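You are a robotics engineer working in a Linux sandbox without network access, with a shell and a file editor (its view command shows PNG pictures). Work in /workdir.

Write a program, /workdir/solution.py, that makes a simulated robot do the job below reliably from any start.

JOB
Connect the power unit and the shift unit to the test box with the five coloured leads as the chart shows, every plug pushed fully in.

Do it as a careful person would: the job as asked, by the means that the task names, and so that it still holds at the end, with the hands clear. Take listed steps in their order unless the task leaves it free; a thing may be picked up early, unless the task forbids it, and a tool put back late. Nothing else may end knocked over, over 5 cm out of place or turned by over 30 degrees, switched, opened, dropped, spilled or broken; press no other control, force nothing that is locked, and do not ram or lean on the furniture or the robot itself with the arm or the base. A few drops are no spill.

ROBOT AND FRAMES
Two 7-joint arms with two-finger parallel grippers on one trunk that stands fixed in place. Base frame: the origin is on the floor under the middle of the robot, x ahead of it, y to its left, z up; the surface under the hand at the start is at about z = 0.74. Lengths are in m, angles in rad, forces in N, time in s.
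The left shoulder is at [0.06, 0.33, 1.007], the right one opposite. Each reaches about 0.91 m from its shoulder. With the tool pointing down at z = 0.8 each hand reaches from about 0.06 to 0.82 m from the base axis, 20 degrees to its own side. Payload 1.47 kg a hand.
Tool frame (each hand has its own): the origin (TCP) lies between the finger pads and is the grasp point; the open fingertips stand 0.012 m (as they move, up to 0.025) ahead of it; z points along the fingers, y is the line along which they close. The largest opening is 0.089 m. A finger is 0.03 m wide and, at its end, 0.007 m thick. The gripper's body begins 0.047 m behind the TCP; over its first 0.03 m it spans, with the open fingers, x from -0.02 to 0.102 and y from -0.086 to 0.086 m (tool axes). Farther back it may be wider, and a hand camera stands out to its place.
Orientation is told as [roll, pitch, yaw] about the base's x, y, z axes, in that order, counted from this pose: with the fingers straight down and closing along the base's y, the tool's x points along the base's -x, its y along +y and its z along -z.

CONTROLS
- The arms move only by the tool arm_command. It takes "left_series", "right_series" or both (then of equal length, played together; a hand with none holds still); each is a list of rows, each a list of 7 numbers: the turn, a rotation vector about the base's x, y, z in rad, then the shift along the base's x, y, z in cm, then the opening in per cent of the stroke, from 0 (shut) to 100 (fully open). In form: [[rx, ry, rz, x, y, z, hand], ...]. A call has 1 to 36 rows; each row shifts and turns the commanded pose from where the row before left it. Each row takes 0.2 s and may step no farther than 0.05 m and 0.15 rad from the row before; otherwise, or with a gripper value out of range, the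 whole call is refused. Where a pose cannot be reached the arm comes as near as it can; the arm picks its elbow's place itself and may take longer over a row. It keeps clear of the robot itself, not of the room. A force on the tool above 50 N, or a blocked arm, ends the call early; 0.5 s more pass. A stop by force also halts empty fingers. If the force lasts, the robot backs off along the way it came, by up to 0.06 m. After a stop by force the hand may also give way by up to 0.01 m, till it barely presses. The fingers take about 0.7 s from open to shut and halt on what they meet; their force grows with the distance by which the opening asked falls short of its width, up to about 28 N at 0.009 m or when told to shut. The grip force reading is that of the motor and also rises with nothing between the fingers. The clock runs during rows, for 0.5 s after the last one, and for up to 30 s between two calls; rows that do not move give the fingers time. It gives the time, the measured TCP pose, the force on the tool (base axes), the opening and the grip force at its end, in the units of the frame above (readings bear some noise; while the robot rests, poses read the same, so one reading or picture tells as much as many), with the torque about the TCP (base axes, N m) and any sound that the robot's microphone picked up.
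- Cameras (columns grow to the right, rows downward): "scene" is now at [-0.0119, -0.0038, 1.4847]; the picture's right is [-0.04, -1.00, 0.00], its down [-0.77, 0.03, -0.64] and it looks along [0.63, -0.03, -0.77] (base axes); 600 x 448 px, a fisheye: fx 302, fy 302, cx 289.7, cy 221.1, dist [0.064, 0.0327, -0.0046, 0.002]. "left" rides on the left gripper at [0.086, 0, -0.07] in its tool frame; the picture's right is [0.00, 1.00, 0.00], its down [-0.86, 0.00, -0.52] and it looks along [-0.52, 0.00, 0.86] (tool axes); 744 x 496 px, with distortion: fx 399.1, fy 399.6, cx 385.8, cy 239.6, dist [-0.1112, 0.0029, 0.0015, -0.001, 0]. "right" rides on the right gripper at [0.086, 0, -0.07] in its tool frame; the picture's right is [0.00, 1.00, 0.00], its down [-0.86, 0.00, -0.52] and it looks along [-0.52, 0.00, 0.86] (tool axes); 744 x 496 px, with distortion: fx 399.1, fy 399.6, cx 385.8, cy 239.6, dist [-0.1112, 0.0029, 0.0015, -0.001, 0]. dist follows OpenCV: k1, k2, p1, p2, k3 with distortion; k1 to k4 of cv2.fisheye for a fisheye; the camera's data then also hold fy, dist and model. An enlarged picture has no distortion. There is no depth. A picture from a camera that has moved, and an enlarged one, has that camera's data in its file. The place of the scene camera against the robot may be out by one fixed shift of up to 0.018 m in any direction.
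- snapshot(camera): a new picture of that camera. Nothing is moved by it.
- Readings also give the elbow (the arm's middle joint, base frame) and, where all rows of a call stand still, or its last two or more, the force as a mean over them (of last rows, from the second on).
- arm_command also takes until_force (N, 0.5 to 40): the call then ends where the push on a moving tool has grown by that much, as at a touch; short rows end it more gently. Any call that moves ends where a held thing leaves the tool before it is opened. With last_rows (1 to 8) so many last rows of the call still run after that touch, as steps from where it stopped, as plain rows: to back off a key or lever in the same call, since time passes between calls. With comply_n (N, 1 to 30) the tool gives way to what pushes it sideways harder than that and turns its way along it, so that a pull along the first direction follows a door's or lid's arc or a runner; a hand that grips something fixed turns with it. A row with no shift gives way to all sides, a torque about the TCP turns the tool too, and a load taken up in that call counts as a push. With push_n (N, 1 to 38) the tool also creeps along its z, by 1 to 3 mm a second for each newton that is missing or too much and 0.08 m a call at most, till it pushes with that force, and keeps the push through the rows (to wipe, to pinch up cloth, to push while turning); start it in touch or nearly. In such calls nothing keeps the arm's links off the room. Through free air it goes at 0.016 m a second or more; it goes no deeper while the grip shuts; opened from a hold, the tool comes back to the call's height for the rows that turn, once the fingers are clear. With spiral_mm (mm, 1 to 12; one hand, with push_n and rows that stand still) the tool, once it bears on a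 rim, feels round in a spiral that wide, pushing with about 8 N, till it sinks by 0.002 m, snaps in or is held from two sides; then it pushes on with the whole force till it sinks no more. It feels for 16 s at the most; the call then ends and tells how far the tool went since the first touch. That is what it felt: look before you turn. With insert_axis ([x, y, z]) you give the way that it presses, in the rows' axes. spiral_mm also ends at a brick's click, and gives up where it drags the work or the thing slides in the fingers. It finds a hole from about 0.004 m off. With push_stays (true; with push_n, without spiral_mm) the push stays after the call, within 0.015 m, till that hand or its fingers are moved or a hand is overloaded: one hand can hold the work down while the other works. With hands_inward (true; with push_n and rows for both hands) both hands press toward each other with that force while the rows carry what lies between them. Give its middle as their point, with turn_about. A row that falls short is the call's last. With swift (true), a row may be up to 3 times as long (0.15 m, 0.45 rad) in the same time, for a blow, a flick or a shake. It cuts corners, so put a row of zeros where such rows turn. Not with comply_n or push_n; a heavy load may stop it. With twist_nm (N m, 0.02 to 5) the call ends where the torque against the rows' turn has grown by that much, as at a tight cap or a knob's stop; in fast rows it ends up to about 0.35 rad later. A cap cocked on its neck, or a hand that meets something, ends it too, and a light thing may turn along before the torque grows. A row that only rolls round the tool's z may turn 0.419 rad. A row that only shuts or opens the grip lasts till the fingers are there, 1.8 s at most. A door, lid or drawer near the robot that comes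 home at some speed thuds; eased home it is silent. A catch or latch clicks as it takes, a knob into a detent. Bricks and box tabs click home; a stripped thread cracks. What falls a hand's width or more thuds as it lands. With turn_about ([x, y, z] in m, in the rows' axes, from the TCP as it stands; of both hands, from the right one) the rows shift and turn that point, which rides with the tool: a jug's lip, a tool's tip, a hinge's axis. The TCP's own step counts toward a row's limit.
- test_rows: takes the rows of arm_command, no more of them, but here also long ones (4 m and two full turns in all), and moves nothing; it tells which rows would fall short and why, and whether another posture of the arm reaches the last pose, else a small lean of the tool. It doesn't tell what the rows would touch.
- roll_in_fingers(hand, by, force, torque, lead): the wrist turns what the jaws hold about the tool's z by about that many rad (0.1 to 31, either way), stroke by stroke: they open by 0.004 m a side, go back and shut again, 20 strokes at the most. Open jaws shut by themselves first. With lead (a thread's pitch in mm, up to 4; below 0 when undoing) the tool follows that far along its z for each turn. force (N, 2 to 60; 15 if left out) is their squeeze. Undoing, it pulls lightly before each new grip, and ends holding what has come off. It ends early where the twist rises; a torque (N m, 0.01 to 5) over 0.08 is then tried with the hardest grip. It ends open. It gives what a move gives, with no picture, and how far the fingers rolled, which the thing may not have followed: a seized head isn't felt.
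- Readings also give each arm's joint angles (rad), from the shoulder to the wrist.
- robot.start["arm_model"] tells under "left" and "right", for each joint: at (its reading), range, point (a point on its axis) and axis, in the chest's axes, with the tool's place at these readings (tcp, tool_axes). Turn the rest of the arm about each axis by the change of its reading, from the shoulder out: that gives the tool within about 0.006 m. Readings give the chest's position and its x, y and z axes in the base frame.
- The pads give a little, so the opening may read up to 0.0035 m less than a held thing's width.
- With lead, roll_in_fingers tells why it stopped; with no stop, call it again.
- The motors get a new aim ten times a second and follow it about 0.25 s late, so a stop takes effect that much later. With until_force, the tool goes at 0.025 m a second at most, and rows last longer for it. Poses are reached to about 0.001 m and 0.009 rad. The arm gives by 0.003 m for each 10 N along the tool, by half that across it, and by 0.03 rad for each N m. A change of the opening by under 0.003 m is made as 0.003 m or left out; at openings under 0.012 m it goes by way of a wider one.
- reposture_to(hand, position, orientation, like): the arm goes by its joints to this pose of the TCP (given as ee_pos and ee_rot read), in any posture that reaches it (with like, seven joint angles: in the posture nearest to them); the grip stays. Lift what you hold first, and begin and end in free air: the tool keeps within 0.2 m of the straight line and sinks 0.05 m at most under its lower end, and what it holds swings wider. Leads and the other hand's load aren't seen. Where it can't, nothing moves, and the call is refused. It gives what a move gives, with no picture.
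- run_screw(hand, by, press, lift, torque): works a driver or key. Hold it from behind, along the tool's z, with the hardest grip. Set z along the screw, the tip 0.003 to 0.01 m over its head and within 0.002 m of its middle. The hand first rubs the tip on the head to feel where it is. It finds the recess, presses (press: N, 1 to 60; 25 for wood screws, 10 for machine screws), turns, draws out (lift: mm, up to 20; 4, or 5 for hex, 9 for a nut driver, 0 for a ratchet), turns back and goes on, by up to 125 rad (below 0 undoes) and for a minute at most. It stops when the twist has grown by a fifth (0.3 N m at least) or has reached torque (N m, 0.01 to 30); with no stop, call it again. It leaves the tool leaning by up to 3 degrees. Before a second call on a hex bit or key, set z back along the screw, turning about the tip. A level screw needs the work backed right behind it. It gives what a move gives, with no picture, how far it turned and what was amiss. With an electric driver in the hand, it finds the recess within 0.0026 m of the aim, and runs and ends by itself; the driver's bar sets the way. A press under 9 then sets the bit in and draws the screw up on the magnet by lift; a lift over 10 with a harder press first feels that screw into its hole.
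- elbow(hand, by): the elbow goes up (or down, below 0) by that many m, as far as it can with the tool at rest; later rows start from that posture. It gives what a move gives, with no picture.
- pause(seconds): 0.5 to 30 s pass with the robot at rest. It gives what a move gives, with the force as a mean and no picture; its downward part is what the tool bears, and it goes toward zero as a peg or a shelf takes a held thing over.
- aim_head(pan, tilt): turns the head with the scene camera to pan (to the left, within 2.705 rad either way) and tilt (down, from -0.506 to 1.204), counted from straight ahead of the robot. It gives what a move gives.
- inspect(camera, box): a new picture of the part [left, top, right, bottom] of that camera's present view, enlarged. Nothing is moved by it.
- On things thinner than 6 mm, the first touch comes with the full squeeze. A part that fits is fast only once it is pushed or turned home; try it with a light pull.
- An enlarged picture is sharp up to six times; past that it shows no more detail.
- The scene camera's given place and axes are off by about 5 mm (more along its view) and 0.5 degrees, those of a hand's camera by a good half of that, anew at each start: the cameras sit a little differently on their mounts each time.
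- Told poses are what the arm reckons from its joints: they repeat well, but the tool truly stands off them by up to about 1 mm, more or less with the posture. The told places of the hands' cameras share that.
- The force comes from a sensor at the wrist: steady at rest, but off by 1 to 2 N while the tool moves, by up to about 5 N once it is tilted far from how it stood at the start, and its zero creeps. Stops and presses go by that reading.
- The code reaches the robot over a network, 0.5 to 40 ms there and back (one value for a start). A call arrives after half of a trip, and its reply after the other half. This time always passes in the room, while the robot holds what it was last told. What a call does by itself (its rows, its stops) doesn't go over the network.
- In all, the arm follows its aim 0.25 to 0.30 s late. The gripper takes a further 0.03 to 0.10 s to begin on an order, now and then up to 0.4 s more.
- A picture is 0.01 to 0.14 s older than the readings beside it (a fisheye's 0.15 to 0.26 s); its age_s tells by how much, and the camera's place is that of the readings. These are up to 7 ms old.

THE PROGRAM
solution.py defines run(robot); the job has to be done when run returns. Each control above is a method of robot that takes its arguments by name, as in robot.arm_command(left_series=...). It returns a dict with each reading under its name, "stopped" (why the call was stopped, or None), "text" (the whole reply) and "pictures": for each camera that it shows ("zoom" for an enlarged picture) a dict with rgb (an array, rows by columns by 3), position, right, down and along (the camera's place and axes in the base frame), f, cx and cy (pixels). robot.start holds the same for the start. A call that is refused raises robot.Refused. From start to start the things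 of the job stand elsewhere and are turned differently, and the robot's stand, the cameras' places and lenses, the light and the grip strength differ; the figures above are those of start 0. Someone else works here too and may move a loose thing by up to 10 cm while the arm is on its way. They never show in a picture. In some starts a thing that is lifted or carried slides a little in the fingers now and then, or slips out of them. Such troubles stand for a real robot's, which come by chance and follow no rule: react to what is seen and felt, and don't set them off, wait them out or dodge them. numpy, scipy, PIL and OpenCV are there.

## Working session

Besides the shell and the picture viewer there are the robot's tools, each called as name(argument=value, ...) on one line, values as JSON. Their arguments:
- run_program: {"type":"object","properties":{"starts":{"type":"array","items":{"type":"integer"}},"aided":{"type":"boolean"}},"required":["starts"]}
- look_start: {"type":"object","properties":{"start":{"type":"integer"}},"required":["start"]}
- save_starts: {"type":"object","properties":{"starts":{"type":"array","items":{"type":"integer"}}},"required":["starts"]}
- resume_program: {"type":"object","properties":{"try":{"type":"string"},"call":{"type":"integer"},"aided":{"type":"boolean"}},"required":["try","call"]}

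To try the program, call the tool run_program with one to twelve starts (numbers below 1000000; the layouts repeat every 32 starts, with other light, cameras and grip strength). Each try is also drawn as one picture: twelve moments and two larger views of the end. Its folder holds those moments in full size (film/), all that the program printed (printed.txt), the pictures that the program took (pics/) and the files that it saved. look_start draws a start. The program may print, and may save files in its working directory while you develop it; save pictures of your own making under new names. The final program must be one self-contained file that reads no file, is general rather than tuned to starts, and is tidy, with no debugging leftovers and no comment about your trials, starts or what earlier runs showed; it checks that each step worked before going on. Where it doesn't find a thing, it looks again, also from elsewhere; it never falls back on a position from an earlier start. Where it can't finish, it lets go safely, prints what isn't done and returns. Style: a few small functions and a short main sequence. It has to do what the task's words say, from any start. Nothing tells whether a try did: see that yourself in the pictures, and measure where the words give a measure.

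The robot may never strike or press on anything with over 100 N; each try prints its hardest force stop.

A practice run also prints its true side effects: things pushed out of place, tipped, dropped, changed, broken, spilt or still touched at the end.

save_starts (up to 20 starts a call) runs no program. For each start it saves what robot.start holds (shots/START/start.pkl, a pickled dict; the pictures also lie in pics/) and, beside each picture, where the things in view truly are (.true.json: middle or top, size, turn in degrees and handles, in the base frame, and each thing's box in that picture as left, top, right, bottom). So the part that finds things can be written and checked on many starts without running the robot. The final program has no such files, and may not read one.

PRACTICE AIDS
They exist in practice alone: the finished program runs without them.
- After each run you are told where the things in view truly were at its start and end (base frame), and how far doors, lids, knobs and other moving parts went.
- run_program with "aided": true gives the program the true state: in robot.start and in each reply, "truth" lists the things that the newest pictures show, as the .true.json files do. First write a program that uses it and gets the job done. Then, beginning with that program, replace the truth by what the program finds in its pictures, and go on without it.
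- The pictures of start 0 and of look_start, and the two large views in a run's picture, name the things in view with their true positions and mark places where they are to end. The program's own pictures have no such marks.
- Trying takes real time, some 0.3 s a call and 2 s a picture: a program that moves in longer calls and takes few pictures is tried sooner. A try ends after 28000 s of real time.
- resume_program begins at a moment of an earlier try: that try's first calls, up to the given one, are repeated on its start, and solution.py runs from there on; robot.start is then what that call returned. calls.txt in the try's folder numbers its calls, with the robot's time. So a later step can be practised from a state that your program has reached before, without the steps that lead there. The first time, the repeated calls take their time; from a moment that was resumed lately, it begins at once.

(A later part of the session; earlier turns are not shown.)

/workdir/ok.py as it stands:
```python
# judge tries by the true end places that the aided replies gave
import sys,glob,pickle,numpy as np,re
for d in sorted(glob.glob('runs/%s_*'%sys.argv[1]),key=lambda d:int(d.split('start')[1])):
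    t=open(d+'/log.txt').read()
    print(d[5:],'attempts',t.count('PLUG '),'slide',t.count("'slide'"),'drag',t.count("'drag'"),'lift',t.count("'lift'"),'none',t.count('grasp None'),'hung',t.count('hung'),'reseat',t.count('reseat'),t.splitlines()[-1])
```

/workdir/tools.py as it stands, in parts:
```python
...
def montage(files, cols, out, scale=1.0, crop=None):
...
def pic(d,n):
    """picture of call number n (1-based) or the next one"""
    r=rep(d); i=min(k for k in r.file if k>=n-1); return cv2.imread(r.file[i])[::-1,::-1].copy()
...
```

```bash
cd /workdir && python3 ok.py 044; cat brief.py; python3 brief.py 044 113 | cut -c1-230 | head -100; cat view.py
```

```text
044_start101 attempts 12 slide 0 drag 1 lift 0 none 0 hung 0 reseat 0 cpu 14.179500308000001
044_start107 attempts 18 slide 1 drag 2 lift 2 none 0 hung 0 reseat 0 cpu 18.772021538
044_start113 attempts 90 slide 0 drag 3 lift 1 none 0 hung 0 reseat 0 cpu 120.260245039
044_start145 attempts 15 slide 0 drag 1 lift 1 none 0 hung 2 reseat 1 cpu 17.631726991
044_start161 attempts 10 slide 0 drag 0 lift 0 none 0 hung 0 reseat 0 cpu 13.560615417
044_start206 attempts 19 slide 3 drag 3 lift 1 none 0 hung 0 reseat 0 cpu 20.289557523000003
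044_start270 attempts 18 slide 2 drag 2 lift 2 none 0 hung 1 reseat 1 cpu 19.652339581
044_start274 attempts 13 slide 0 drag 1 lift 0 none 0 hung 0 reseat 0 cpu 15.400626210999999
import sys,re,glob
# one line per attempt, only for attempts with something unusual
for d in sorted(glob.glob('runs/%s_*'%sys.argv[1])):
    if len(sys.argv)>2 and d.split('start')[1] not in sys.argv[2:]: continue
    txt=open(d+'/log.txt').read(); print('==',d); last=None
    for k,b in enumerate(txt.split('PLUG ')[1:]):
        L=[l.strip() for l in b.splitlines() if not re.match(r'\s*(loose|effort|cpu|!)',l)]
        def odd(l):
            m=re.search(r'truth d=\[(.*?)\] dyaw=(\S+) tilt=(\d+)',l)
            if l.startswith('check'): return float(l.split()[2])>1.5 or abs(float(l.split()[3]))>3
            if m and (max(abs(float(x)) for x in m[1].split())>2.4 or abs(float(m[2]))>3 or abs(int(m[3])-90)>2): return True
            if l.startswith('grasp'): return 'ok' not in l
            if l.startswith('down'): return 'None' not in l or abs(float(l.split()[1]))>0.002
            if l.startswith('width'): return abs(float(l.split()[1])-0.018)>0.0006
            if l.startswith('pushed'): return 'snap' not in l or 'pushed 22' not in l
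            if l.startswith('fit'): return float(l.split()[2])<0.94
            return not l.startswith(('peek','close'))
        O=[l for l in L[1:] if odd(l)]
        key=L[0][:18]+str([o[:8] for o in O])
        if O and key!=last:
            O=[re.sub(r' +',' ',re.sub(r'(\d\.\d{3})\d+',r'\1',re.sub(r"truth |stopped in row \d+ \(\w+ hand\): |; the commanded pose is now the measured one|the force on the tool changed by as much as was asked.*? got|\['heard: snap'\]$",'',l)))[:110] for l in O]
            print(k,re.sub(r'(\d\.\d{3})\d+',r'\1',L[0]),'|',' | '.join(O))
        last=key
== runs/044_start113
0 black right [-0.023 -0.225] -7 -> -0.089 45 | close [ 0.1 -1.4] -0.4 0.71 d=[-3.2 -0.5 0. ] dyaw=-1 tilt=90 | drawn 0.016 None
1 black right [-0.035  -0.267] -33 -> -0.245 66 | drawn 0.002 None
2 blue right [-0.087 -0.031] 5 -> -0.195 87 | fit -5 0.99 0.0 d=[-1.5 -0.5 -0. ] dyaw=0 tilt=87 | pushed 22 [-2.6 0.7 0.8] [] 0.018 it sank and bears again, or is held from two sides | pushed 28 [-0.2 0.8 0.3] [] 0.018 it sank and
5 white right [-0.020 -0.067] -45 -> -0.044 150 | close [ 8.3 -1.6] 9.5 0.59 d=[-9.4 -1.8 6. ] dyaw=-3 tilt=68 | grasp (78, -43.0, -1.0, False, 'drag') | down 0.013  | ghost white [-0.024 -0.061] d=[ -2.7 -20.1 5. ] dyaw=-38 tilt=
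6 white right [-0.024 -0.061] 0 -> -0.044 164 | close [ 5.9 -19.4] -42.8 0.47 d=[-7.4 -2.3 5. ] dyaw=5 tilt=68 | ghost white [-0.024 -0.061] d=[ -2.7 -20.1 5. ] dyaw=-38 tilt=68
7 unplug black 174 | park [ 0.457 -0.163] 0 | carry [ 0.450 -0.163 0.766] [ 0.451 -0.164 0.766] 0.018 | check black 15.1 17.9 0.6 d=[-12.9 -15.2 -34.6] dyaw=-10 tilt=83
8 white right [-0.024 -0.076] -42 -> -0.044 190 | close [ 3.9 -1.9] 8.0 0.7 d=[-5.2 0.1 4. ] dyaw=-1 tilt=71 | grasp (75, -38.0, -0.0, False, 'drag') | width 0.002 | shove [-62. -38.] [-66. -36.] | check black -38.4 15.4 -0.07 d=[
9 white right [-0.068 -0.095] -20 -> -0.044 208 | close [ 1.8 -0.9] 1.1 0.77 d=[-2.1 0.1 2. ] dyaw=0 tilt=82 | fit -9 0.79 0.8 d=[-2.1 -0.5 2. ] dyaw=0 tilt=82 | fit 0 1.0 -0.4 d=[-2.5 -1. 1.5] dyaw=0 tilt=91 | check black -48.4 1
10 yellow left [-0.069   0.066] -1 -> 0.089 229 | check black -48.5 15.0 -0.06 d=[ 24.1 -51.2 -34.6] dyaw=-12 tilt=85
11 red left [-0.049  0.280] 18 -> 0.263 250 | check black -48.4 15.7 -0.06 d=[ 24.1 -51.2 -34.6] dyaw=-12 tilt=85
12 red left [-0.032  0.227] 14 -> 0.044 271 | drawn 0.008 None | check black -48.4 15.2 -0.06 d=[ 24.1 -51.2 -34.6] dyaw=-12 tilt=85
13 yellow left [-0.031  0.140] 7 -> 0.208 293 | drawn 0.009 None | check black -49.1 14.1 -0.06 d=[ 24.1 -51.2 -34.6] dyaw=-12 tilt=85
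14 black right [-0.312 -0.456] -56 -> -0.089 319 | close [ 4.5 -6. ] -2.1 -0.62 d=[-32.5 372.9 35. ] dyaw=57 tilt=90 | check black -48.4 16.3 -0.08 d=[ 24.1 -51.2 -34.6] dyaw=-12 tilt=85
15 black right [-0.308 -0.473] 119 -> -0.089 335 FLIP INDIRECT | close [-7.9 7.9] -25.1 -0.13 d=[ 212.1 -316.1 35. ] dyaw=-95 tilt=90 | check black -48.4 14.9 -0.06 d=[ 24.1 -51.2 -34.6] dyaw=-12 tilt=85
16 black right [-0.308 -0.478] 120 -> -0.089 351 FLIP INDIRECT | close [0.5 3. ] -208.3 -0.21 d=[-233.2 306.1 35. ] dyaw=87 tilt=90 | check black -48.6 14.9 -0.06 d=[ 24.1 -51.2 -34.6] dyaw=-12 tilt=85
17 black right [-0.308 -0.478 ] 118 -> -0.089 367 FLIP INDIRECT | close [-6.8 5.9] -21.3 -0.14 d=[ 199.5 -325.3 35. ] dyaw=-98 tilt=90 | check black -48.6 15.4 -0.06 d=[ 24.1 -51.2 -34.6] dyaw=-12 tilt=85
18 black right [-0.309 -0.476 ] 120 -> -0.089 383 FLIP INDIRECT | close [1.1 3.8] -205.4 -0.2 d=[-212.1 320.2 35. ] dyaw=84 tilt=90 | check black -48.5 14.9 -0.06 d=[ 24.1 -51.2 -34.6] dyaw=-12 tilt=85
19 black right [-0.309  -0.476] 119 -> -0.089 399 FLIP INDIRECT | close [-7.6 6.6] -24.5 -0.11 d=[ 210.6 -317.9 35. ] dyaw=-96 tilt=90 | check black -48.3 15.7 -0.06 d=[ 24.1 -51.2 -34.6] dyaw=-12 tilt=85
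21 black right [-0.312 -0.456] -56 -> -0.089 429 | close [ 4.8 -6.1] -1.8 -0.62 d=[-32.6 373. 35. ] dyaw=57 tilt=90 | check black -48.3 16.8 -0.08 d=[ 24.1 -51.2 -34.6] dyaw=-12 tilt=85
22 black right [-0.310  0.036] -61 -> -0.089 443 | close [113.5 -13.7] 84.1 0.0 d=[ 226. -173.2 1. ] dyaw=-35 tilt=85 | check black -48.1 15.6 -0.06 d=[ 24.1 -51.2 -34.6] dyaw=-12 tilt=85
23 black right [-0.308 -0.477 ] 118 -> -0.089 459 FLIP INDIRECT | close [0.7 4.1] -211.2 -0.22 d=[-256. 287.2 35. ] dyaw=92 tilt=90 | check black -48.0 14.5 -0.08 d=[ 24.1 -51.2 -34.6] dyaw=-12 tilt=85
24 unplug black 473 | park [ 0.395 -0.344] 0 | check black -48.6 8.5 -0.06 d=[ 23.1 -50.2 -33.6] dyaw=-21 tilt=81 | check black -43.1 7.7 -0.04 d=[ 22.9 105.6 -33.2] dyaw=-21 tilt=81
25 black right [-0.096 -0.316] -22 -> -0.245 489 | close [0.7 0.2] -8.8 0.76 d=[-2.3 -0.8 6. ] dyaw=-4 tilt=79 | width 0.022 | check black -49.0 12.8 -0.06 d=[ 23.1 -50.2 -33.6] dyaw=-21 tilt=81 | check black -45.2 5.2 -0.04 d=[-8
26 black right [-0.095 -0.315] -22 -> -0.245 504 | close [2.1 0.2] -11.3 0.69 d=[-4.3 -0.6 6. ] dyaw=-4 tilt=75 | width 0.021 | lean 0.4 0.018 None | fit -13 0.66 0.8 d=[-3.5 0.5 2.9] dyaw=-1 tilt=78 | fit 0 1.0 0.0 d=[-4.2 0.1 1.
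27 black right [-0.308 -0.474 ] 118 -> -0.089 534 FLIP INDIRECT | close [-8.5 7.6] -20.2 -0.13 d=[ 190.3 -329.5 35. ] dyaw=-98 tilt=89 | check black -48.3 19.7 -0.08 d=[ 24. -53.2 -35.6] dyaw=-8 tilt=89
28 black right [-0.311  0.036] -64 -> -0.089 548 | close [-55.5 -29.6] -101.7 1.1 d=[-314.6 302.4 0. ] dyaw=157 tilt=89 | check black -48.7 19.6 -0.08 d=[ 24. -53.2 -35.6] dyaw=-8 tilt=89
29 black right [-0.309 -0.478] 120 -> -0.089 564 FLIP INDIRECT | close [-0.2 4.1] -205.1 -0.21 d=[-217.4 318.1 35. ] dyaw=85 tilt=89 | check black -48.6 18.4 -0.08 d=[ 24. -53.2 -35.6] dyaw=-8 tilt=89
30 black right [-0.309 -0.475] 120 -> -0.089 580 FLIP INDIRECT | close [0.1 3.5] -205.6 -0.22 d=[-215.1 317.1 35. ] dyaw=86 tilt=89 | check black -48.4 19.7 -0.08 d=[ 24. -53.2 -35.6] dyaw=-8 tilt=89
31 black right [-0.311 -0.456] -57 -> -0.089 594 | close [ 8.1 -14.7] -26.4 -0.59 d=[-196.3 330.8 35. ] dyaw=83 tilt=89 | check black -48.2 19.4 -0.08 d=[ 24. -53.2 -35.6] dyaw=-8 tilt=89
32 black right [-0.310  0.036] -62 -> -0.089 608 | close [-53.3 -29.4] -117.9 1.01 d=[-379.2 213.7 0. ] dyaw=172 tilt=89 | check black -48.2 16.7 -0.08 d=[ 24. -53.2 -35.6] dyaw=-8 tilt=89
33 black right [-0.309 -0.474 ] 119 -> -0.089 624 FLIP INDIRECT | close [-7.2 6.9] -217.6 -0.18 d=[-285.2 262.2 35. ] dyaw=98 tilt=89 | check black -48.5 18.4 -0.08 d=[ 24. -53.2 -35.6] dyaw=-8 tilt=89
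34 black right [-0.31   -0.478] 119 -> -0.089 640 FLIP INDIRECT | close [0.3 2.1] -204.6 -0.18 d=[-218.8 315.3 35. ] dyaw=86 tilt=89 | check black -48.2 16.8 -0.08 d=[ 24. -53.2 -35.6] dyaw=-8 tilt=89
35 black right [-0.307 -0.473 ] 117 -> -0.089 656 FLIP INDIRECT | close [-7.5 6.1] -18.3 -0.15 d=[ 187.3 -328. 35. ] dyaw=-98 tilt=89 | check black -48.3 18.6 -0.08 d=[ 24. -53.2 -35.6] dyaw=-8 tilt=89
37 unplug black 686 | park [ 0.395 -0.344] 0 | check black -48.3 16.5 -0.06 d=[ 24.1 -51.2 -33.6] dyaw=-17 tilt=81 | check black -43.8 7.2 -0.04 d=[-71.5 -69.2 -29.2] dyaw=-29 tilt=73
38 black right [-0.086  -0.313] -11 -> -0.245 702 | close [ 1.6 -0. ] -14.3 0.65 d=[-4.7 0.2 6. ] dyaw=-4 tilt=73 | grasp (73, -21.0, 0.0, False, 'lift') | width 0.020 | check black -48.1 16.6 -0.06 d=[ 24.1 -51.2 -34.6] dyaw=-17 
39 black right [-0.083 -0.312] -12 -> -0.245 717 | close [1.8 0.1] -17.1 0.6 d=[-5.2 0. 6. ] dyaw=-2 tilt=68 | grasp (75, -38.0, 1.0, False, 'drag') | down 0.0  | width 0.002 | shove [-25. -13.] [-26. -12.] | check black -48.6 16.
40 black right [-0.105 -0.330] -37 -> -0.245 733 | close [-0.1 0.7] -13.4 0.62 d=[-2. -1. 5.] dyaw=-1 tilt=69 | fit -22 0.66 5.2 d=[-2.8 -0.7 4.3] dyaw=0 tilt=69 | park [ 0.420 -0.380] 0 | check black -48.6 16.5 -0.06 d=[ 24. -52.
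41 black right [-0.075 -0.343] -23 -> -0.245 751 | close [-0.2 0.8] -15.7 0.62 d=[-3.4 -1.2 6. ] dyaw=-1 tilt=69 | fit -22 0.66 7.2 d=[-3. -0.3 6.6] dyaw=-0 tilt=68 | park [ 0.449 -0.392] 0 | check black -48.2 18.2 -0.06 d=[ 25. -
42 black right [-0.050 -0.345] -7 -> -0.245 769 | close [0.8 0. ] -19.0 0.6 d=[-4.7 0.1 6. ] dyaw=-2 tilt=68 | fit -24 0.65 4.0 d=[-4.9 -0.6 4.8] dyaw=0 tilt=67 | fit 1 1.0 -0.4 d=[-5.3 -0.2 1.8] dyaw=-0 tilt=91 | check black -47.
43 black right [-0.308 -0.474] 119 -> -0.089 796 FLIP INDIRECT | close [-7.9 7.1] -24.4 -0.16 d=[ 207.6 -318.4 35. ] dyaw=-95 tilt=90 | check black -48.5 18.4 -0.08 d=[ 22. -54.2 -35.6] dyaw=-8 tilt=90
45 black right [-0.312 -0.456] -55 -> -0.089 826 | close [ 5.4 -7.7] -3.2 -0.62 d=[-33.2 373.9 35. ] dyaw=58 tilt=90 | check black -48.6 18.6 -0.08 d=[ 22. -54.2 -35.6] dyaw=-8 tilt=90
46 black right [-0.313  0.036] -63 -> -0.089 840 | close [-54.8 -28.3] -104.7 1.13 d=[-325.1 290.6 0. ] dyaw=160 tilt=90 | check black -48.5 18.6 -0.08 d=[ 22. -54.2 -35.6] dyaw=-8 tilt=90
47 black right [-0.308 -0.477] 118 -> -0.089 856 FLIP INDIRECT | close [-6.3 6. ] -21.7 -0.14 d=[ 201.3 -322.7 35. ] dyaw=-96 tilt=90 | check black -48.3 18.5 -0.08 d=[ 22. -54.2 -35.6] dyaw=-8 tilt=90
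48 black right [-0.311 -0.455] -56 -> -0.089 870 | close [ 5.9 -10.4] -11.7 -0.61 d=[-95.7 365.9 35. ] dyaw=68 tilt=90 | check black -48.5 18.2 -0.08 d=[ 22. -54.2 -35.6] dyaw=-8 tilt=90
50 black right [-0.308 -0.476] 118 -> -0.089 900 FLIP INDIRECT | close [-7.6 6.8] -20.9 -0.13 d=[ 196.4 -326.3 35. ] dyaw=-97 tilt=90 | check black -48.2 18.3 -0.08 d=[ 22. -54.2 -35.6] dyaw=-8 tilt=90
52 black right [-0.308 -0.477] 119 -> -0.089 932 FLIP INDIRECT | close [0.2 4. ] -212.1 -0.2 d=[-254.3 288.7 35. ] dyaw=93 tilt=90 | check black -48.4 18.1 -0.08 d=[ 22. -54.2 -35.6] dyaw=-8 tilt=90
53 black right [-0.311 -0.456] -57 -> -0.089 946 | close [ 4.5 -9.6] -11.2 -0.6 d=[-97.4 365.2 35. ] dyaw=68 tilt=90 | check black -48.3 18.3 -0.08 d=[ 22. -54.2 -35.6] dyaw=-8 tilt=90
54 black right [-0.308 -0.474] 118 -> -0.089 962 FLIP INDIRECT | close [-8. 7.9] -20.7 -0.11 d=[ 192.5 -329.2 35. ] dyaw=-98 tilt=90 | check black -48.7 12.5 -0.06 d=[ 22. -54.2 -35.6] dyaw=-8 tilt=90
55 unplug black 976 | park [ 0.395 -0.344] 0 | check black -48.9 7.6 -0.06 d=[ 24. -52.2 -33.6] dyaw=-17 tilt=82 | check black -44.8 6.0 -0.04 d=[ 23.9 103.6 -33.2] dyaw=-17 tilt=82
56 black right [-0.099 -0.322] -23 -> -0.245 992 | close [1.3 0.7] -13.8 0.62 d=[-3.6 -0.7 5. ] dyaw=-0 tilt=71 | fit -22 0.63 6.4 d=[-2.7 -0.6 6.2] dyaw=1 tilt=69 | park [ 0.427 -0.384] 0 | check black -48.7 8.7 -0.05 d=[ 24. -52
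57 black right [-0.065 -0.339] -6 -> -0.245 1010 | close [2.1 0.5] -18.7 0.6 d=[-5.1 -0.3 6. ] dyaw=-1 tilt=69 | fit -24 0.63 6.8 d=[-3.9 -0.4 7.3] dyaw=0 tilt=67 | park [ 0.461 -0.401] -24 | check black -48.3 17.4 -0.08 d=[ 24. -
58 black right [-0.064 -0.352] -9 -> -0.245 1028 | close [1.3 0.9] -19.5 0.6 d=[-5.2 -0.5 6. ] dyaw=-2 tilt=68 | fit -22 0.64 3.6 d=[-5. -1.1 5. ] dyaw=0 tilt=68 | fit -22 0.99 -7.2 d=[-6. -0.4 2. ] dyaw=-0 tilt=89 | check black -
59 black right [-0.309 -0.477] 121 -> -0.089 1055 FLIP INDIRECT | close [-7.3 8.3] -26.4 -0.12 d=[ 215.1 -316.6 36. ] dyaw=-94 tilt=88 | check black -48.6 19.0 -0.08 d=[ 22. -52.2 -35.6] dyaw=-9 tilt=90
60 black right [-0.312  0.036] -62 -> -0.089 1069 | close [124.3 -20. ] 74.7 0.0 d=[ 258.4 -116.3 0. ] dyaw=-21 tilt=90 | check black -48.7 14.7 -0.05 d=[ 22. -52.2 -35.6] dyaw=-9 tilt=90
61 black right [-0.309 -0.476] 120 -> -0.089 1085 FLIP INDIRECT | close [-7.5 8. ] -25.2 -0.12 d=[ 211.7 -317.7 36. ] dyaw=-95 tilt=88 | check black -48.1 17.6 -0.08 d=[ 22. -52.2 -35.6] dyaw=-9 tilt=90
63 black right [-0.312  0.038] -62 -> -0.089 1115 | close [104.4 -8.9] 65.9 0.0 d=[ 270.4 -101.1 0. ] dyaw=-13 tilt=90 | check black -48.3 18.6 -0.08 d=[ 22. -52.2 -35.6] dyaw=-9 tilt=90
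64 black right [-0.308 -0.477] 118 -> -0.089 1131 FLIP INDIRECT | close [-7.1 7.2] -20.7 -0.13 d=[ 198. -326.1 36. ] dyaw=-97 tilt=88 | check black -48.5 18.9 -0.08 d=[ 22. -52.2 -35.6] dyaw=-9 tilt=90
65 black right [-0.312  0.038] -63 -> -0.089 1145 | close [-55.1 -27.6] -104.6 1.12 d=[-323.2 290.9 0. ] dyaw=158 tilt=90 | check black -48.7 18.8 -0.08 d=[ 22. -52.2 -35.6] dyaw=-9 tilt=90
66 black right [-0.312 -0.455] -55 -> -0.089 1159 | close [ 6.2 -7.1] -2.4 -0.62 d=[-30.7 372.3 36. ] dyaw=58 tilt=88 | check black -47.7 16.2 -0.08 d=[ 22. -52.2 -35.6] dyaw=-9 tilt=90
69 black right [-0.308 -0.478] 120 -> -0.089 1203 FLIP INDIRECT | close [1.5 3.3] -205.4 -0.2 d=[-217.7 315.3 36. ] dyaw=86 tilt=88 | check black -48.2 18.3 -0.08 d=[ 22. -52.2 -35.6] dyaw=-9 tilt=90
70 black right [-0.308 -0.474] 118 -> -0.089 1219 FLIP INDIRECT | close [-7.8 6.9] -20.8 -0.13 d=[ 195.2 -324.9 36. ] dyaw=-97 tilt=88 | check black -48.4 18.9 -0.08 d=[ 22. -52.2 -35.6] dyaw=-9 tilt=90
71 black right [-0.312 -0.456] -56 -> -0.089 1233 | close [ 4.8 -6. ] -2.4 -0.62 d=[-33.2 371.8 36. ] dyaw=58 tilt=88
72 black right [-0.309 -0.478 ] 119 -> -0.089 1249 FLIP INDIRECT | close [-4. 3.1] -10.6 -0.27 d=[ 123.3 -357.9 36. ] dyaw=-109 tilt=88 | check black -48.5 19.1 -0.08 d=[ 22. -52.2 -35.6] dyaw=-9 tilt=90
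73 unplug black 1263 | park [ 0.395 -0.344] 0 | check black -48.5 8.9 -0.05 d=[ 24.1 -51.2 -34.6] dyaw=-15 tilt=83 | check black -43.5 8.7 -0.04 d=[ 23.9 104.6 -34.2] dyaw=-15 tilt=83
74 black right [-0.099  -0.321] -21 -> -0.245 1279 | close [1.2 0.7] -13.3 0.64 d=[-3.8 -0.5 5. ] dyaw=-1 tilt=72 | fit -21 0.61 4.0 d=[-3.4 -0.6 3.9] dyaw=0 tilt=70 | fit 0 1.0 0.0 d=[-4.4 -0.7 0.7] dyaw=-0 tilt=91 | check black 
75 black right [-0.308 -0.480] 119 -> -0.089 1306 FLIP INDIRECT | close [0.1 3.8] -206.2 -0.19 d=[-226.6 312.5 35. ] dyaw=87 tilt=89 | check black -48.7 19.1 -0.08 d=[ 24. -53.2 -35.6] dyaw=-7 tilt=90
77 black right [-0.308 -0.472] 118 -> -0.089 1338 FLIP INDIRECT | close [-8.6 7.2] -20.9 -0.13 d=[ 195. -325.1 35. ] dyaw=-97 tilt=89 | check black -48.5 19.0 -0.08 d=[ 24. -53.2 -35.6] dyaw=-7 tilt=90
78 black right [-0.309 -0.475] 119 -> -0.089 1354 FLIP INDIRECT | close [0. 3.3] -204.6 -0.2 d=[-214.3 317.3 35. ] dyaw=85 tilt=89 | check black -47.7 18.3 -0.06 d=[ 24. -53.2 -35.6] dyaw=-7 tilt=90
79 black right [-0.312 -0.455] -56 -> -0.089 1368 | close [ 5.3 -9.7] -11.8 -0.62 d=[-96.3 365.7 35. ] dyaw=68 tilt=89 | check black -48.7 19.2 -0.08 d=[ 24. -53.2 -35.6] dyaw=-7 tilt=90
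80 black right [-0.309 -0.478] 120 -> -0.089 1384 FLIP INDIRECT | close [2. 3.3] -206.4 -0.2 d=[-217.7 316.5 35. ] dyaw=86 tilt=89 | check black -48.3 17.9 -0.08 d=[ 24. -53.2 -35.6] dyaw=-7 tilt=90
81 black right [-0.309 -0.477] 121 -> -0.089 1400 FLIP INDIRECT | close [-4.1 4.1] -10.9 -0.25 d=[ 118.7 -361.2 35. ] dyaw=-110 tilt=89 | check black -48.0 16.1 -0.08 d=[ 24. -53.2 -35.6] dyaw=-7 tilt=90
83 unplug black 1430 | park [ 0.395 -0.344] 0 | check black -48.6 16.1 -0.06 d=[ 24.1 -51.2 -34.6] dyaw=-14 tilt=83 | check black -39.8 12.2 -0.04 d=[ 23.9 104.6 -34.2] dyaw=-14 tilt=83
84 black right [-0.101  -0.319] -21 -> -0.245 1446 | close [ 2.4 -0.1] -11.5 0.64 d=[-3.9 -0.2 5. ] dyaw=-1 tilt=74 | fit -19 0.61 5.6 d=[-2.8 -0.3 5.6] dyaw=0 tilt=71 | park [ 0.426 -0.383] -32 | check black -48.3 18.0 -0.06 d=[ 
85 black right [-0.092 -0.336] -21 -> -0.245 1464 | close [1.5 0.9] -15.0 0.6 d=[-4. -0.8 5. ] dyaw=-1 tilt=69 | fit -19 0.63 2.8 d=[-4.9 -0.9 4. ] dyaw=-1 tilt=70 | fit -24 0.96 -7.6 d=[-5.9 -0.9 1.7] dyaw=-0 tilt=89 | check blac
86 black right [-0.312  -0.456] -56 -> -0.089 1489 | close [ 4.5 -6.6] -2.6 -0.62 d=[-34.2 372.4 36. ] dyaw=58 tilt=88 | check black -48.5 19.0 -0.08 d=[ 23. -52.2 -35.6] dyaw=-9 tilt=90
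87 black right [-0.309 -0.477] 120 -> -0.089 1505 FLIP INDIRECT | close [-7.3 7.6] -23.0 -0.11 d=[ 200.8 -325.9 36. ] dyaw=-97 tilt=88 | check black -48.5 18.3 -0.08 d=[ 23. -52.2 -35.6] dyaw=-9 tilt=90
88 black right [-0.311 -0.457] -58 -> -0.089 1519 | close [ 7.1 -11.3] -25.8 -0.56 d=[-193.9 328.7 36. ] dyaw=83 tilt=88 | check black -48.2 12.6 -0.06 d=[ 23. -52.2 -35.6] dyaw=-9 tilt=90
89 black right [-0.308 -0.473] 120 -> -0.089 1535 FLIP INDIRECT | close [-7.4 8.1] -26.3 -0.12 d=[ 215.6 -313.4 36. ] dyaw=-93 tilt=88 | check black -91.2 47.9 0.0 d=[ 23. -52.2 -35.6] dyaw=-9 tilt=90 | Not done: leads not fully c
from tools import *
import re,sys
d=sys.argv[1]; txt=open('runs/%s/log.txt'%d).read(); y0,y1=map(float,sys.argv[2:4])
ns=[int(re.findall(r' (\d+)(?= |$)',l.split('->')[-1])[-1]) for l in txt.splitlines() if l.startswith('PLUG')]
ims=[]
for k in map(int,sys.argv[4:]):
    im=ortho(d,ns[k],y0,y1,0.01)[:260].copy(); cv2.putText(im,str(k),(5,250),0,.8,(0,0,255),2); ims.append(im)
montage(ims,4,'view/a.png')
```

```bash
cd /workdir && ls runs/044_start113/pics | sed -n 1,3p; ls runs/044_start113/pics | awk -F_ '$1>=300 && $1<=319' | tr '\n' ' '; python3 view.py 044_start113 -0.36 0.06 2 3 4 5 7 8 9 10 14 24 25 27; sed -n 300,319p runs/044_start113/calls.txt
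```

```text
000_left.json
000_left.png
000_right.json
307_zoom.json 307_zoom.png 308_zoom.json 308_zoom.png 309_zoom.json 309_zoom.png 310_zoom.json 310_zoom.png 314_zoom.json 314_zoom.png 300 539.7 s arm_command
301 539.7 s inspect
302 544.9 s arm_command
303 544.9 s inspect
304 546.1 s arm_command
305 549.9 s arm_command
306 551.0 s arm_command
307 555.7 s arm_command
308 557.0 s arm_command
309 559.4 s arm_command
310 559.4 s inspect
311 559.5 s inspect
312 559.6 s inspect
313 559.7 s inspect
314 561.0 s arm_command
315 562.1 s arm_command
316 562.1 s inspect
317 562.2 s inspect
318 565.7 s arm_command
319 565.7 s test_rowsTraceback (most recent call last):
  File "/workdir/view.py", line 7, in <module>
    im=ortho(d,ns[k],y0,y1,0.01)[:260].copy(); cv2.putText(im,str(k),(5,250),0,.8,(0,0,255),2); ims.append(im)
       ~~~~~^^^^^^^^^^^^^^^^^^^^
  File "/workdir/tools.py", line 77, in ortho
    H.append(v.sample(v.rgb,panel.world(lattice(np.arange(0.02,-0.28,-0.001),ys,z)[:,:,0])))
             ~~~~~~~~^^^^^^^^^^^^^^^^^^^^^^^^^^^^^^^^^^^^^^^^^^^^^^^^^^^^^^^^^^^^^^^^^^^^^^
  File "/workdir/sol.py", line 115, in sample
    values = cv2.remap(image, flat, None, cv2.INTER_LINEAR, borderValue=(outside,) * 4)
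cv2.error: OpenCV(4.12.0) /io/opencv/modules/imgproc/src/imgwarp.cpp:1703: error: (-215:Assertion failed) !_map1.empty() in function 'remap'
```

View /workdir/view/a.png

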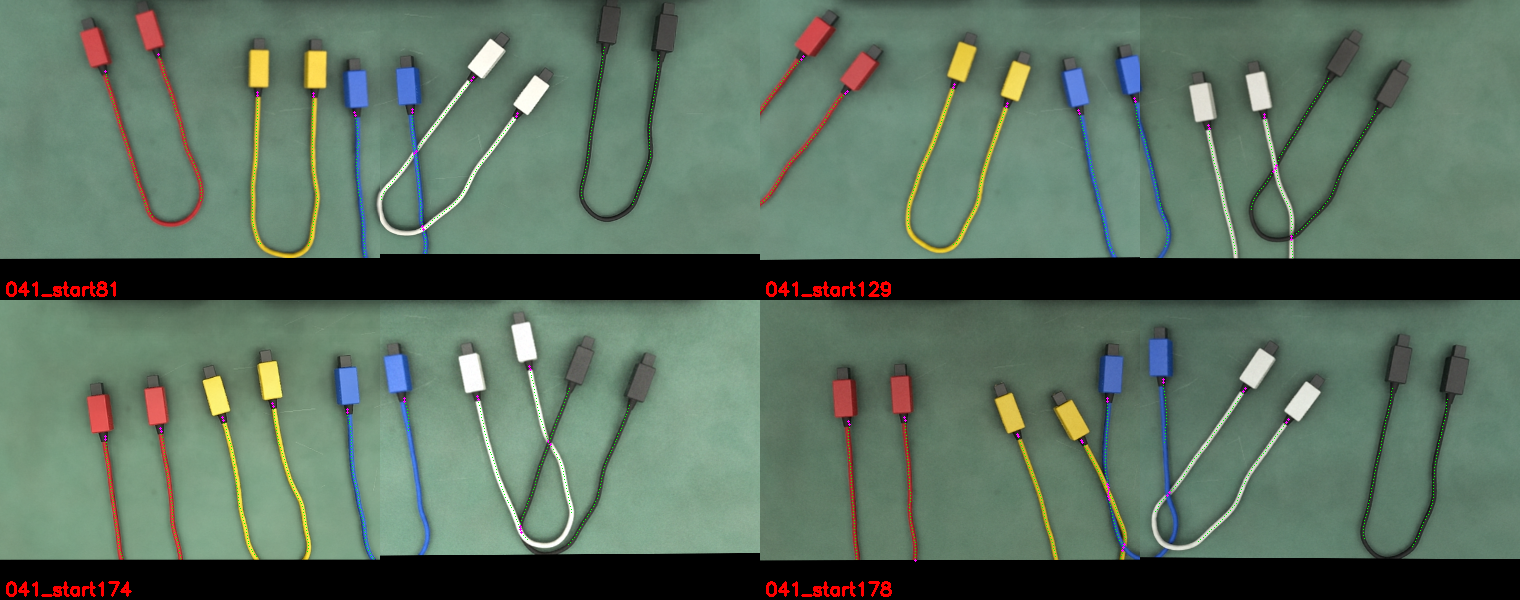

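```bash
cd /workdir && sed -n 1,90p tools.py; cat t8.py | head -40; python3 view.py 044_start113 0.06 -0.36 2 3 4 5 7 8 9 10 14 24 25 27
```

```text
import cv2, numpy as np, glob, json
def montage(files, cols, out, scale=1.0, crop=None):
    ims=[]
    for f in files:
        im=cv2.imread(f) if isinstance(f,str) else f
        if crop: im=im[crop[1]:crop[3],crop[0]:crop[2]]
        if scale!=1: im=cv2.resize(im,None,fx=scale,fy=scale,interpolation=cv2.INTER_AREA if scale<1 else cv2.INTER_CUBIC)
        ims.append(im)
    h=max(i.shape[0] for i in ims); w=max(i.shape[1] for i in ims)
    rows=(len(ims)+cols-1)//cols
    M=np.zeros((rows*h,cols*w,3),np.uint8)
    for k,i in enumerate(ims):
        if i.ndim==2: i=cv2.cvtColor(i,cv2.COLOR_GRAY2BGR)
        M[(k//cols)*h:(k//cols)*h+i.shape[0],(k%cols)*w:(k%cols)*w+i.shape[1]]=i
    cv2.imwrite(out,M)
def load(f):
    p=json.load(open(f.replace('.png','.json')))
    p={k:(np.array(v) if isinstance(v,list) else v) for k,v in p.items()}
    p['rgb']=cv2.imread(f)[:,:,::-1].copy()
    return p
def ray(p,u,v,flip=False):
    if flip: u=p['rgb'].shape[1]-1-u; v=p['rgb'].shape[0]-1-v
    x=(u-p['cx'])/p['f']; y=(v-p['cy'])/p.get('fy',p['f'])
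    if 'dist' in p:
        if p['model']=='fisheye': x,y=cv2.fisheye.undistortPoints(np.array([[[x,y]]]),np.eye(3),p['dist'])[0,0]
        else: x,y=cv2.undistortPoints(np.array([[[x,y]]]),np.eye(3),p['dist'])[0,0]
    d=p['along']+x*p['right']+y*p['down']
    return p['position'],d/np.linalg.norm(d)
def tri(rays):
    A=np.zeros((3,3));b=np.zeros(3)
    for o,d in rays:
        M=np.eye(3)-np.outer(d,d);A+=M;b+=M@o
    X=np.linalg.solve(A,b)
    return X,max(np.linalg.norm(np.cross(X-o,d)) for o,d in rays)
def onplane(r,ax,val):
    o,d=r; return o+d*(val-o[ax])/d[ax]
import pickle
class Replay:
    """Replays a recorded try (replies in order)."""
    class Refused(Exception): pass
    def __init__(s,d):
        s.start,s.log=pickle.load(open(d+'/rec.pkl','rb')); s.i=0
        s.files=sorted(glob.glob(d+'/pics/*zoom.png'),key=lambda f:int(f.split('/')[-1].split('_')[0])); k=0
        s.file={}
        for i,(n,kw,r) in enumerate(s.log):
            if 'zoom' in r['pictures']: s.file[i]=s.files[k]; k+=1
    def reply(s,i):
        n,kw,r=s.log[i]; r=dict(r)
        if i in s.file: r['pictures']={'zoom':dict(r['pictures']['zoom'],rgb=cv2.imread(s.file[i])[:,:,::-1].copy())}
        return r
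    def __getattr__(s,name):
        def call(**kw):
            if s.i>=len(s.log): raise EOFError
            n=s.log[s.i][0]
            if name=='reposture_to'!=n: raise s.Refused()
            assert n==name,(s.i,n,name)
            s.i+=1
            return s.reply(s.i-1)
        return call
def zooms(d): return sorted(glob.glob(d+'/pics/*zoom.png'),key=lambda f:int(f.split('/')[-1].split('_')[0]))
_R={}
def rep(d):
    if d not in _R: _R[d]=Replay(glob.glob('runs/'+d)[0])
    return _R[d]
def pic(d,n):
    """picture of call number n (1-based) or the next one"""
    r=rep(d); i=min(k for k in r.file if k>=n-1); return cv2.imread(r.file[i])[::-1,::-1].copy()
def ortho(d,n,y0=0.40,y1=-0.40,z=0.01):
    """overview pair that precedes call n"""
    from sol import View,Frame,lattice
    r=rep(d); ks=sorted(r.file)
    pairs=[(a,b) for a,b in zip(ks,ks[1:]) if b==a+1 and r.log[a][1]['camera']=='left' and r.log[b][1]['camera']=='right' and b<n]
    vs=[View(r.reply(i)['pictures']['zoom']) for i in pairs[-1]]
    f=[View(r.reply(i)['pictures']['zoom']) for i in pairs[0]]
    mid=(f[0].place+f[1].place)/2; panel=Frame([mid[0]+0.12,mid[1],0.74],0); H=[]
    for v,ys in zip(vs,(np.arange(y0,0,-0.001),np.arange(0,y1,-0.001))):
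        H.append(v.sample(v.rgb,panel.world(lattice(np.arange(0.02,-0.28,-0.001),ys,z)[:,:,0])))
    im=np.hstack(H).astype(np.uint8)[:,:,::-1].copy(); cv2.putText(im,'%s %d'%(d,n),(5,295),0,.6,(0,0,255),2); return im
# offline: survey + planning on recorded pictures
import sys,time,re,io,contextlib
from tools import *
import solution as S
from solution import *
np.set_printoptions(precision=3,suppress=True,linewidth=200)
class T: truth=None; n=0
S.REC=T
def setup(d):
    r=rep(d); r.i=0; job=prepare(r,[Hand(r,s) for s in SIDES]); job.pushed={s:None for s in job.wiring}; return r,job
def feed(job,r,n):
    ks=sorted(r.file)
    a,b=[(a,b) for a,b in zip(ks,ks[1:]) if b==a+1 and r.log[a][1]['camera']=='left' and r.log[b][1]['camera']=='right' and b<n][-1]
    T.truth=(r.log[a][2].get('truth') or [])+(r.log[b][2].get('truth') or [])
    for h,i in zip(job.hands,(a,b)):
        h.go=lambda *a,**k:True
        h.look=lambda p,i=i,h=h:View(r.reply(i)['pictures']['zoom']).correct(h.mount)
    job.survey()
def closeup(job,r,n,plug):
    i=min(k for k in r.file if k>=n); h=job.hands[r.log[i][1]['camera']=='right']
    h.look=lambda p:View(r.reply(i)['pictures']['zoom']).correct(h.mount)
    return close_look(job,h,plug,0,True)
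def case(d,n):
    r,job=setup(d); t=time.time()
    with contextlib.redirect_stdout(io.StringIO()): feed(job,r,n); nx=next_plug(job)
    m=re.search(r'PLUG (\w+) \w+ \[(.*?)\] .* %d '%n,open('runs/%s/log.txt'%d).read()); at=np.array(m[2].split(),float)
    print(d,n,len(job.filled),len(job.loose),'next',nx.colour,job.panel.local(nx.place)[:2])
    p=min([p for p in job.loose if p.colour==m[1]],key=lambda p:np.linalg.norm(job.panel.local(p.place)[:2]-at))
    p,g=closeup(job,r,n,p)
    if g: print('   spot',1000*(free_spot(job,p,p.frame.yaw,g if g.use in ('drag','slide') else None).place-p.place)[:2],round(time.time()-t,1))
if __name__=='__main__':
    for a in sys.argv[1:]: d,n=a.split(':'); case(d,int(n))
```

View /workdir/view/a.png

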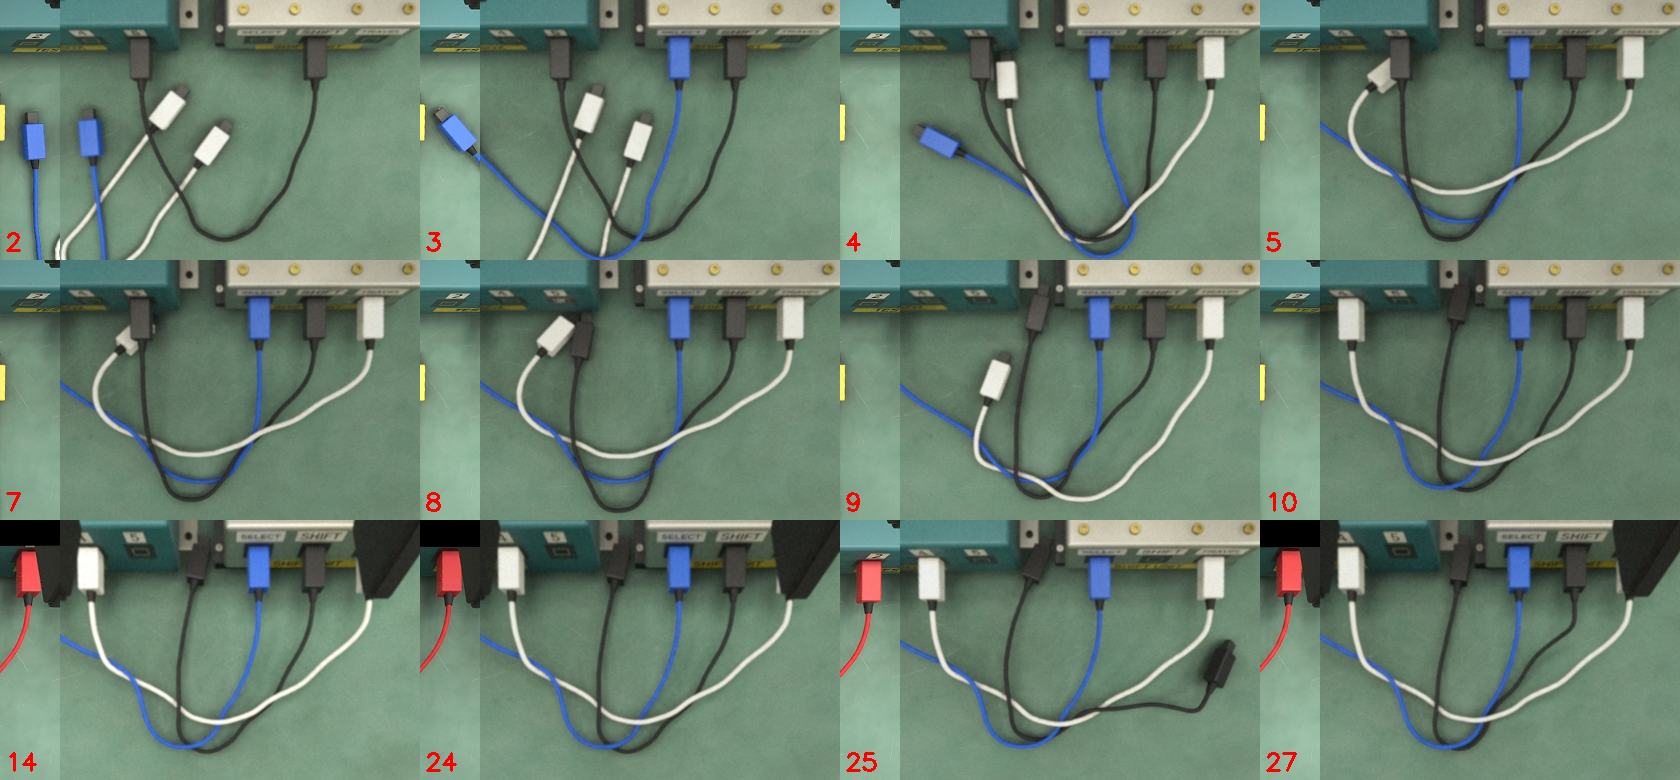

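```bash
cd /workdir && cat > /tmp/v.py <<'E'
from tools import *
d='044_start113'
montage([pic(d,n) for n in (312,313,316,317,321)],3,'view/a.png',0.7)
E
PYTHONPATH=.:$PYTHONPATH python3 /tmp/v.py; grep -n -B8 'PLUG black right \[-0.312' runs/044_start113/log.txt | head -30 | cut -c1-160
```

```text
263-   check yellow -0.8 1.3 0.73 truth d=[ 0.3 -0.9 -0.6] dyaw=-0 tilt=89
264-   check black -49.1 14.1 -0.06 truth d=[ 24.1 -51.2 -34.6] dyaw=-12 tilt=85
265-   check black -3.6 -1.8 0.62 truth d=[-0.3  0.7 -0.2] dyaw=-1 tilt=90
266-   check blue -1.2 -0.7 0.72 truth d=[-0.2  0.2 -0.1] dyaw=1 tilt=90
267-   check white -1.9 -0.6 0.63 truth d=[-0.4  0.1 -0.3] dyaw=-1 tilt=90
268-   check white -1.0 0.9 0.7 truth d=[ 0.3 -0.7 -0.7] dyaw=1 tilt=90
269-   loose black [-0.3121 -0.4565] -56 1.08 truth d=[-14.1 367.6  35. ] dyaw=55 tilt=90
270-   effort (np.float64(0.0), 0) []
271:PLUG black right [-0.3121 -0.4565] -56 -> -0.089 319  
--
361-   check yellow -0.8 1.0 0.74 truth d=[ 0.3 -0.9 -0.6] dyaw=-0 tilt=89
362-   check black -49.0 12.2 -0.05 truth d=[ 24.1 -51.2 -34.6] dyaw=-12 tilt=85
363-   check black -2.9 -1.5 0.63 truth d=[-0.3  0.7 -0.2] dyaw=-1 tilt=90
364-   check blue -1.1 -0.2 0.72 truth d=[-0.2  0.2 -0.1] dyaw=1 tilt=90
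365-   check white -1.3 -0.1 0.64 truth d=[-0.4  0.1 -0.3] dyaw=-1 tilt=90
366-   check white -1.0 1.3 0.7 truth d=[ 0.3 -0.7 -0.7] dyaw=1 tilt=90
367-   loose black [-0.3122 -0.4563] -56 1.13 truth d=[-16.1 367.5  35. ] dyaw=55 tilt=90
368-   effort (np.float64(0.6), 0) []
369:PLUG black right [-0.3122 -0.4563] -56 -> -0.089 429  
--
732-   check yellow -1.2 1.2 0.73 truth d=[ 0.3 -0.9 -0.6] dyaw=-0 tilt=89
733-   check black -48.2 18.2 -0.08 truth d=[ 22.  -54.2 -35.6] dyaw=-8 tilt=90
734-   check black -3.0 -1.8 0.63 truth d=[-0.3 -0.3 -0.2] dyaw=-0 tilt=90
735-   check blue -0.6 -1.1 0.73 truth d=[-0.2  0.2 -0.1] dyaw=-0 tilt=91
736-   check white -1.4 -1.1 0.65 truth d=[-0.4  0.1 -0.3] dyaw=-1 tilt=90
737-   check white -0.2 0.4 0.71 truth d=[ 0.3 -0.7 -0.7] dyaw=1 tilt=90
738-   loose black [-0.3123 -0.4562] -55 1.13 truth d=[ -6.7 367.2  35. ] dyaw=55 tilt=90
739-   effort (np.float64(-2.0), 0) []
740:PLUG black right [-0.3123 -0.4562] -55 -> -0.089 826  
--
```

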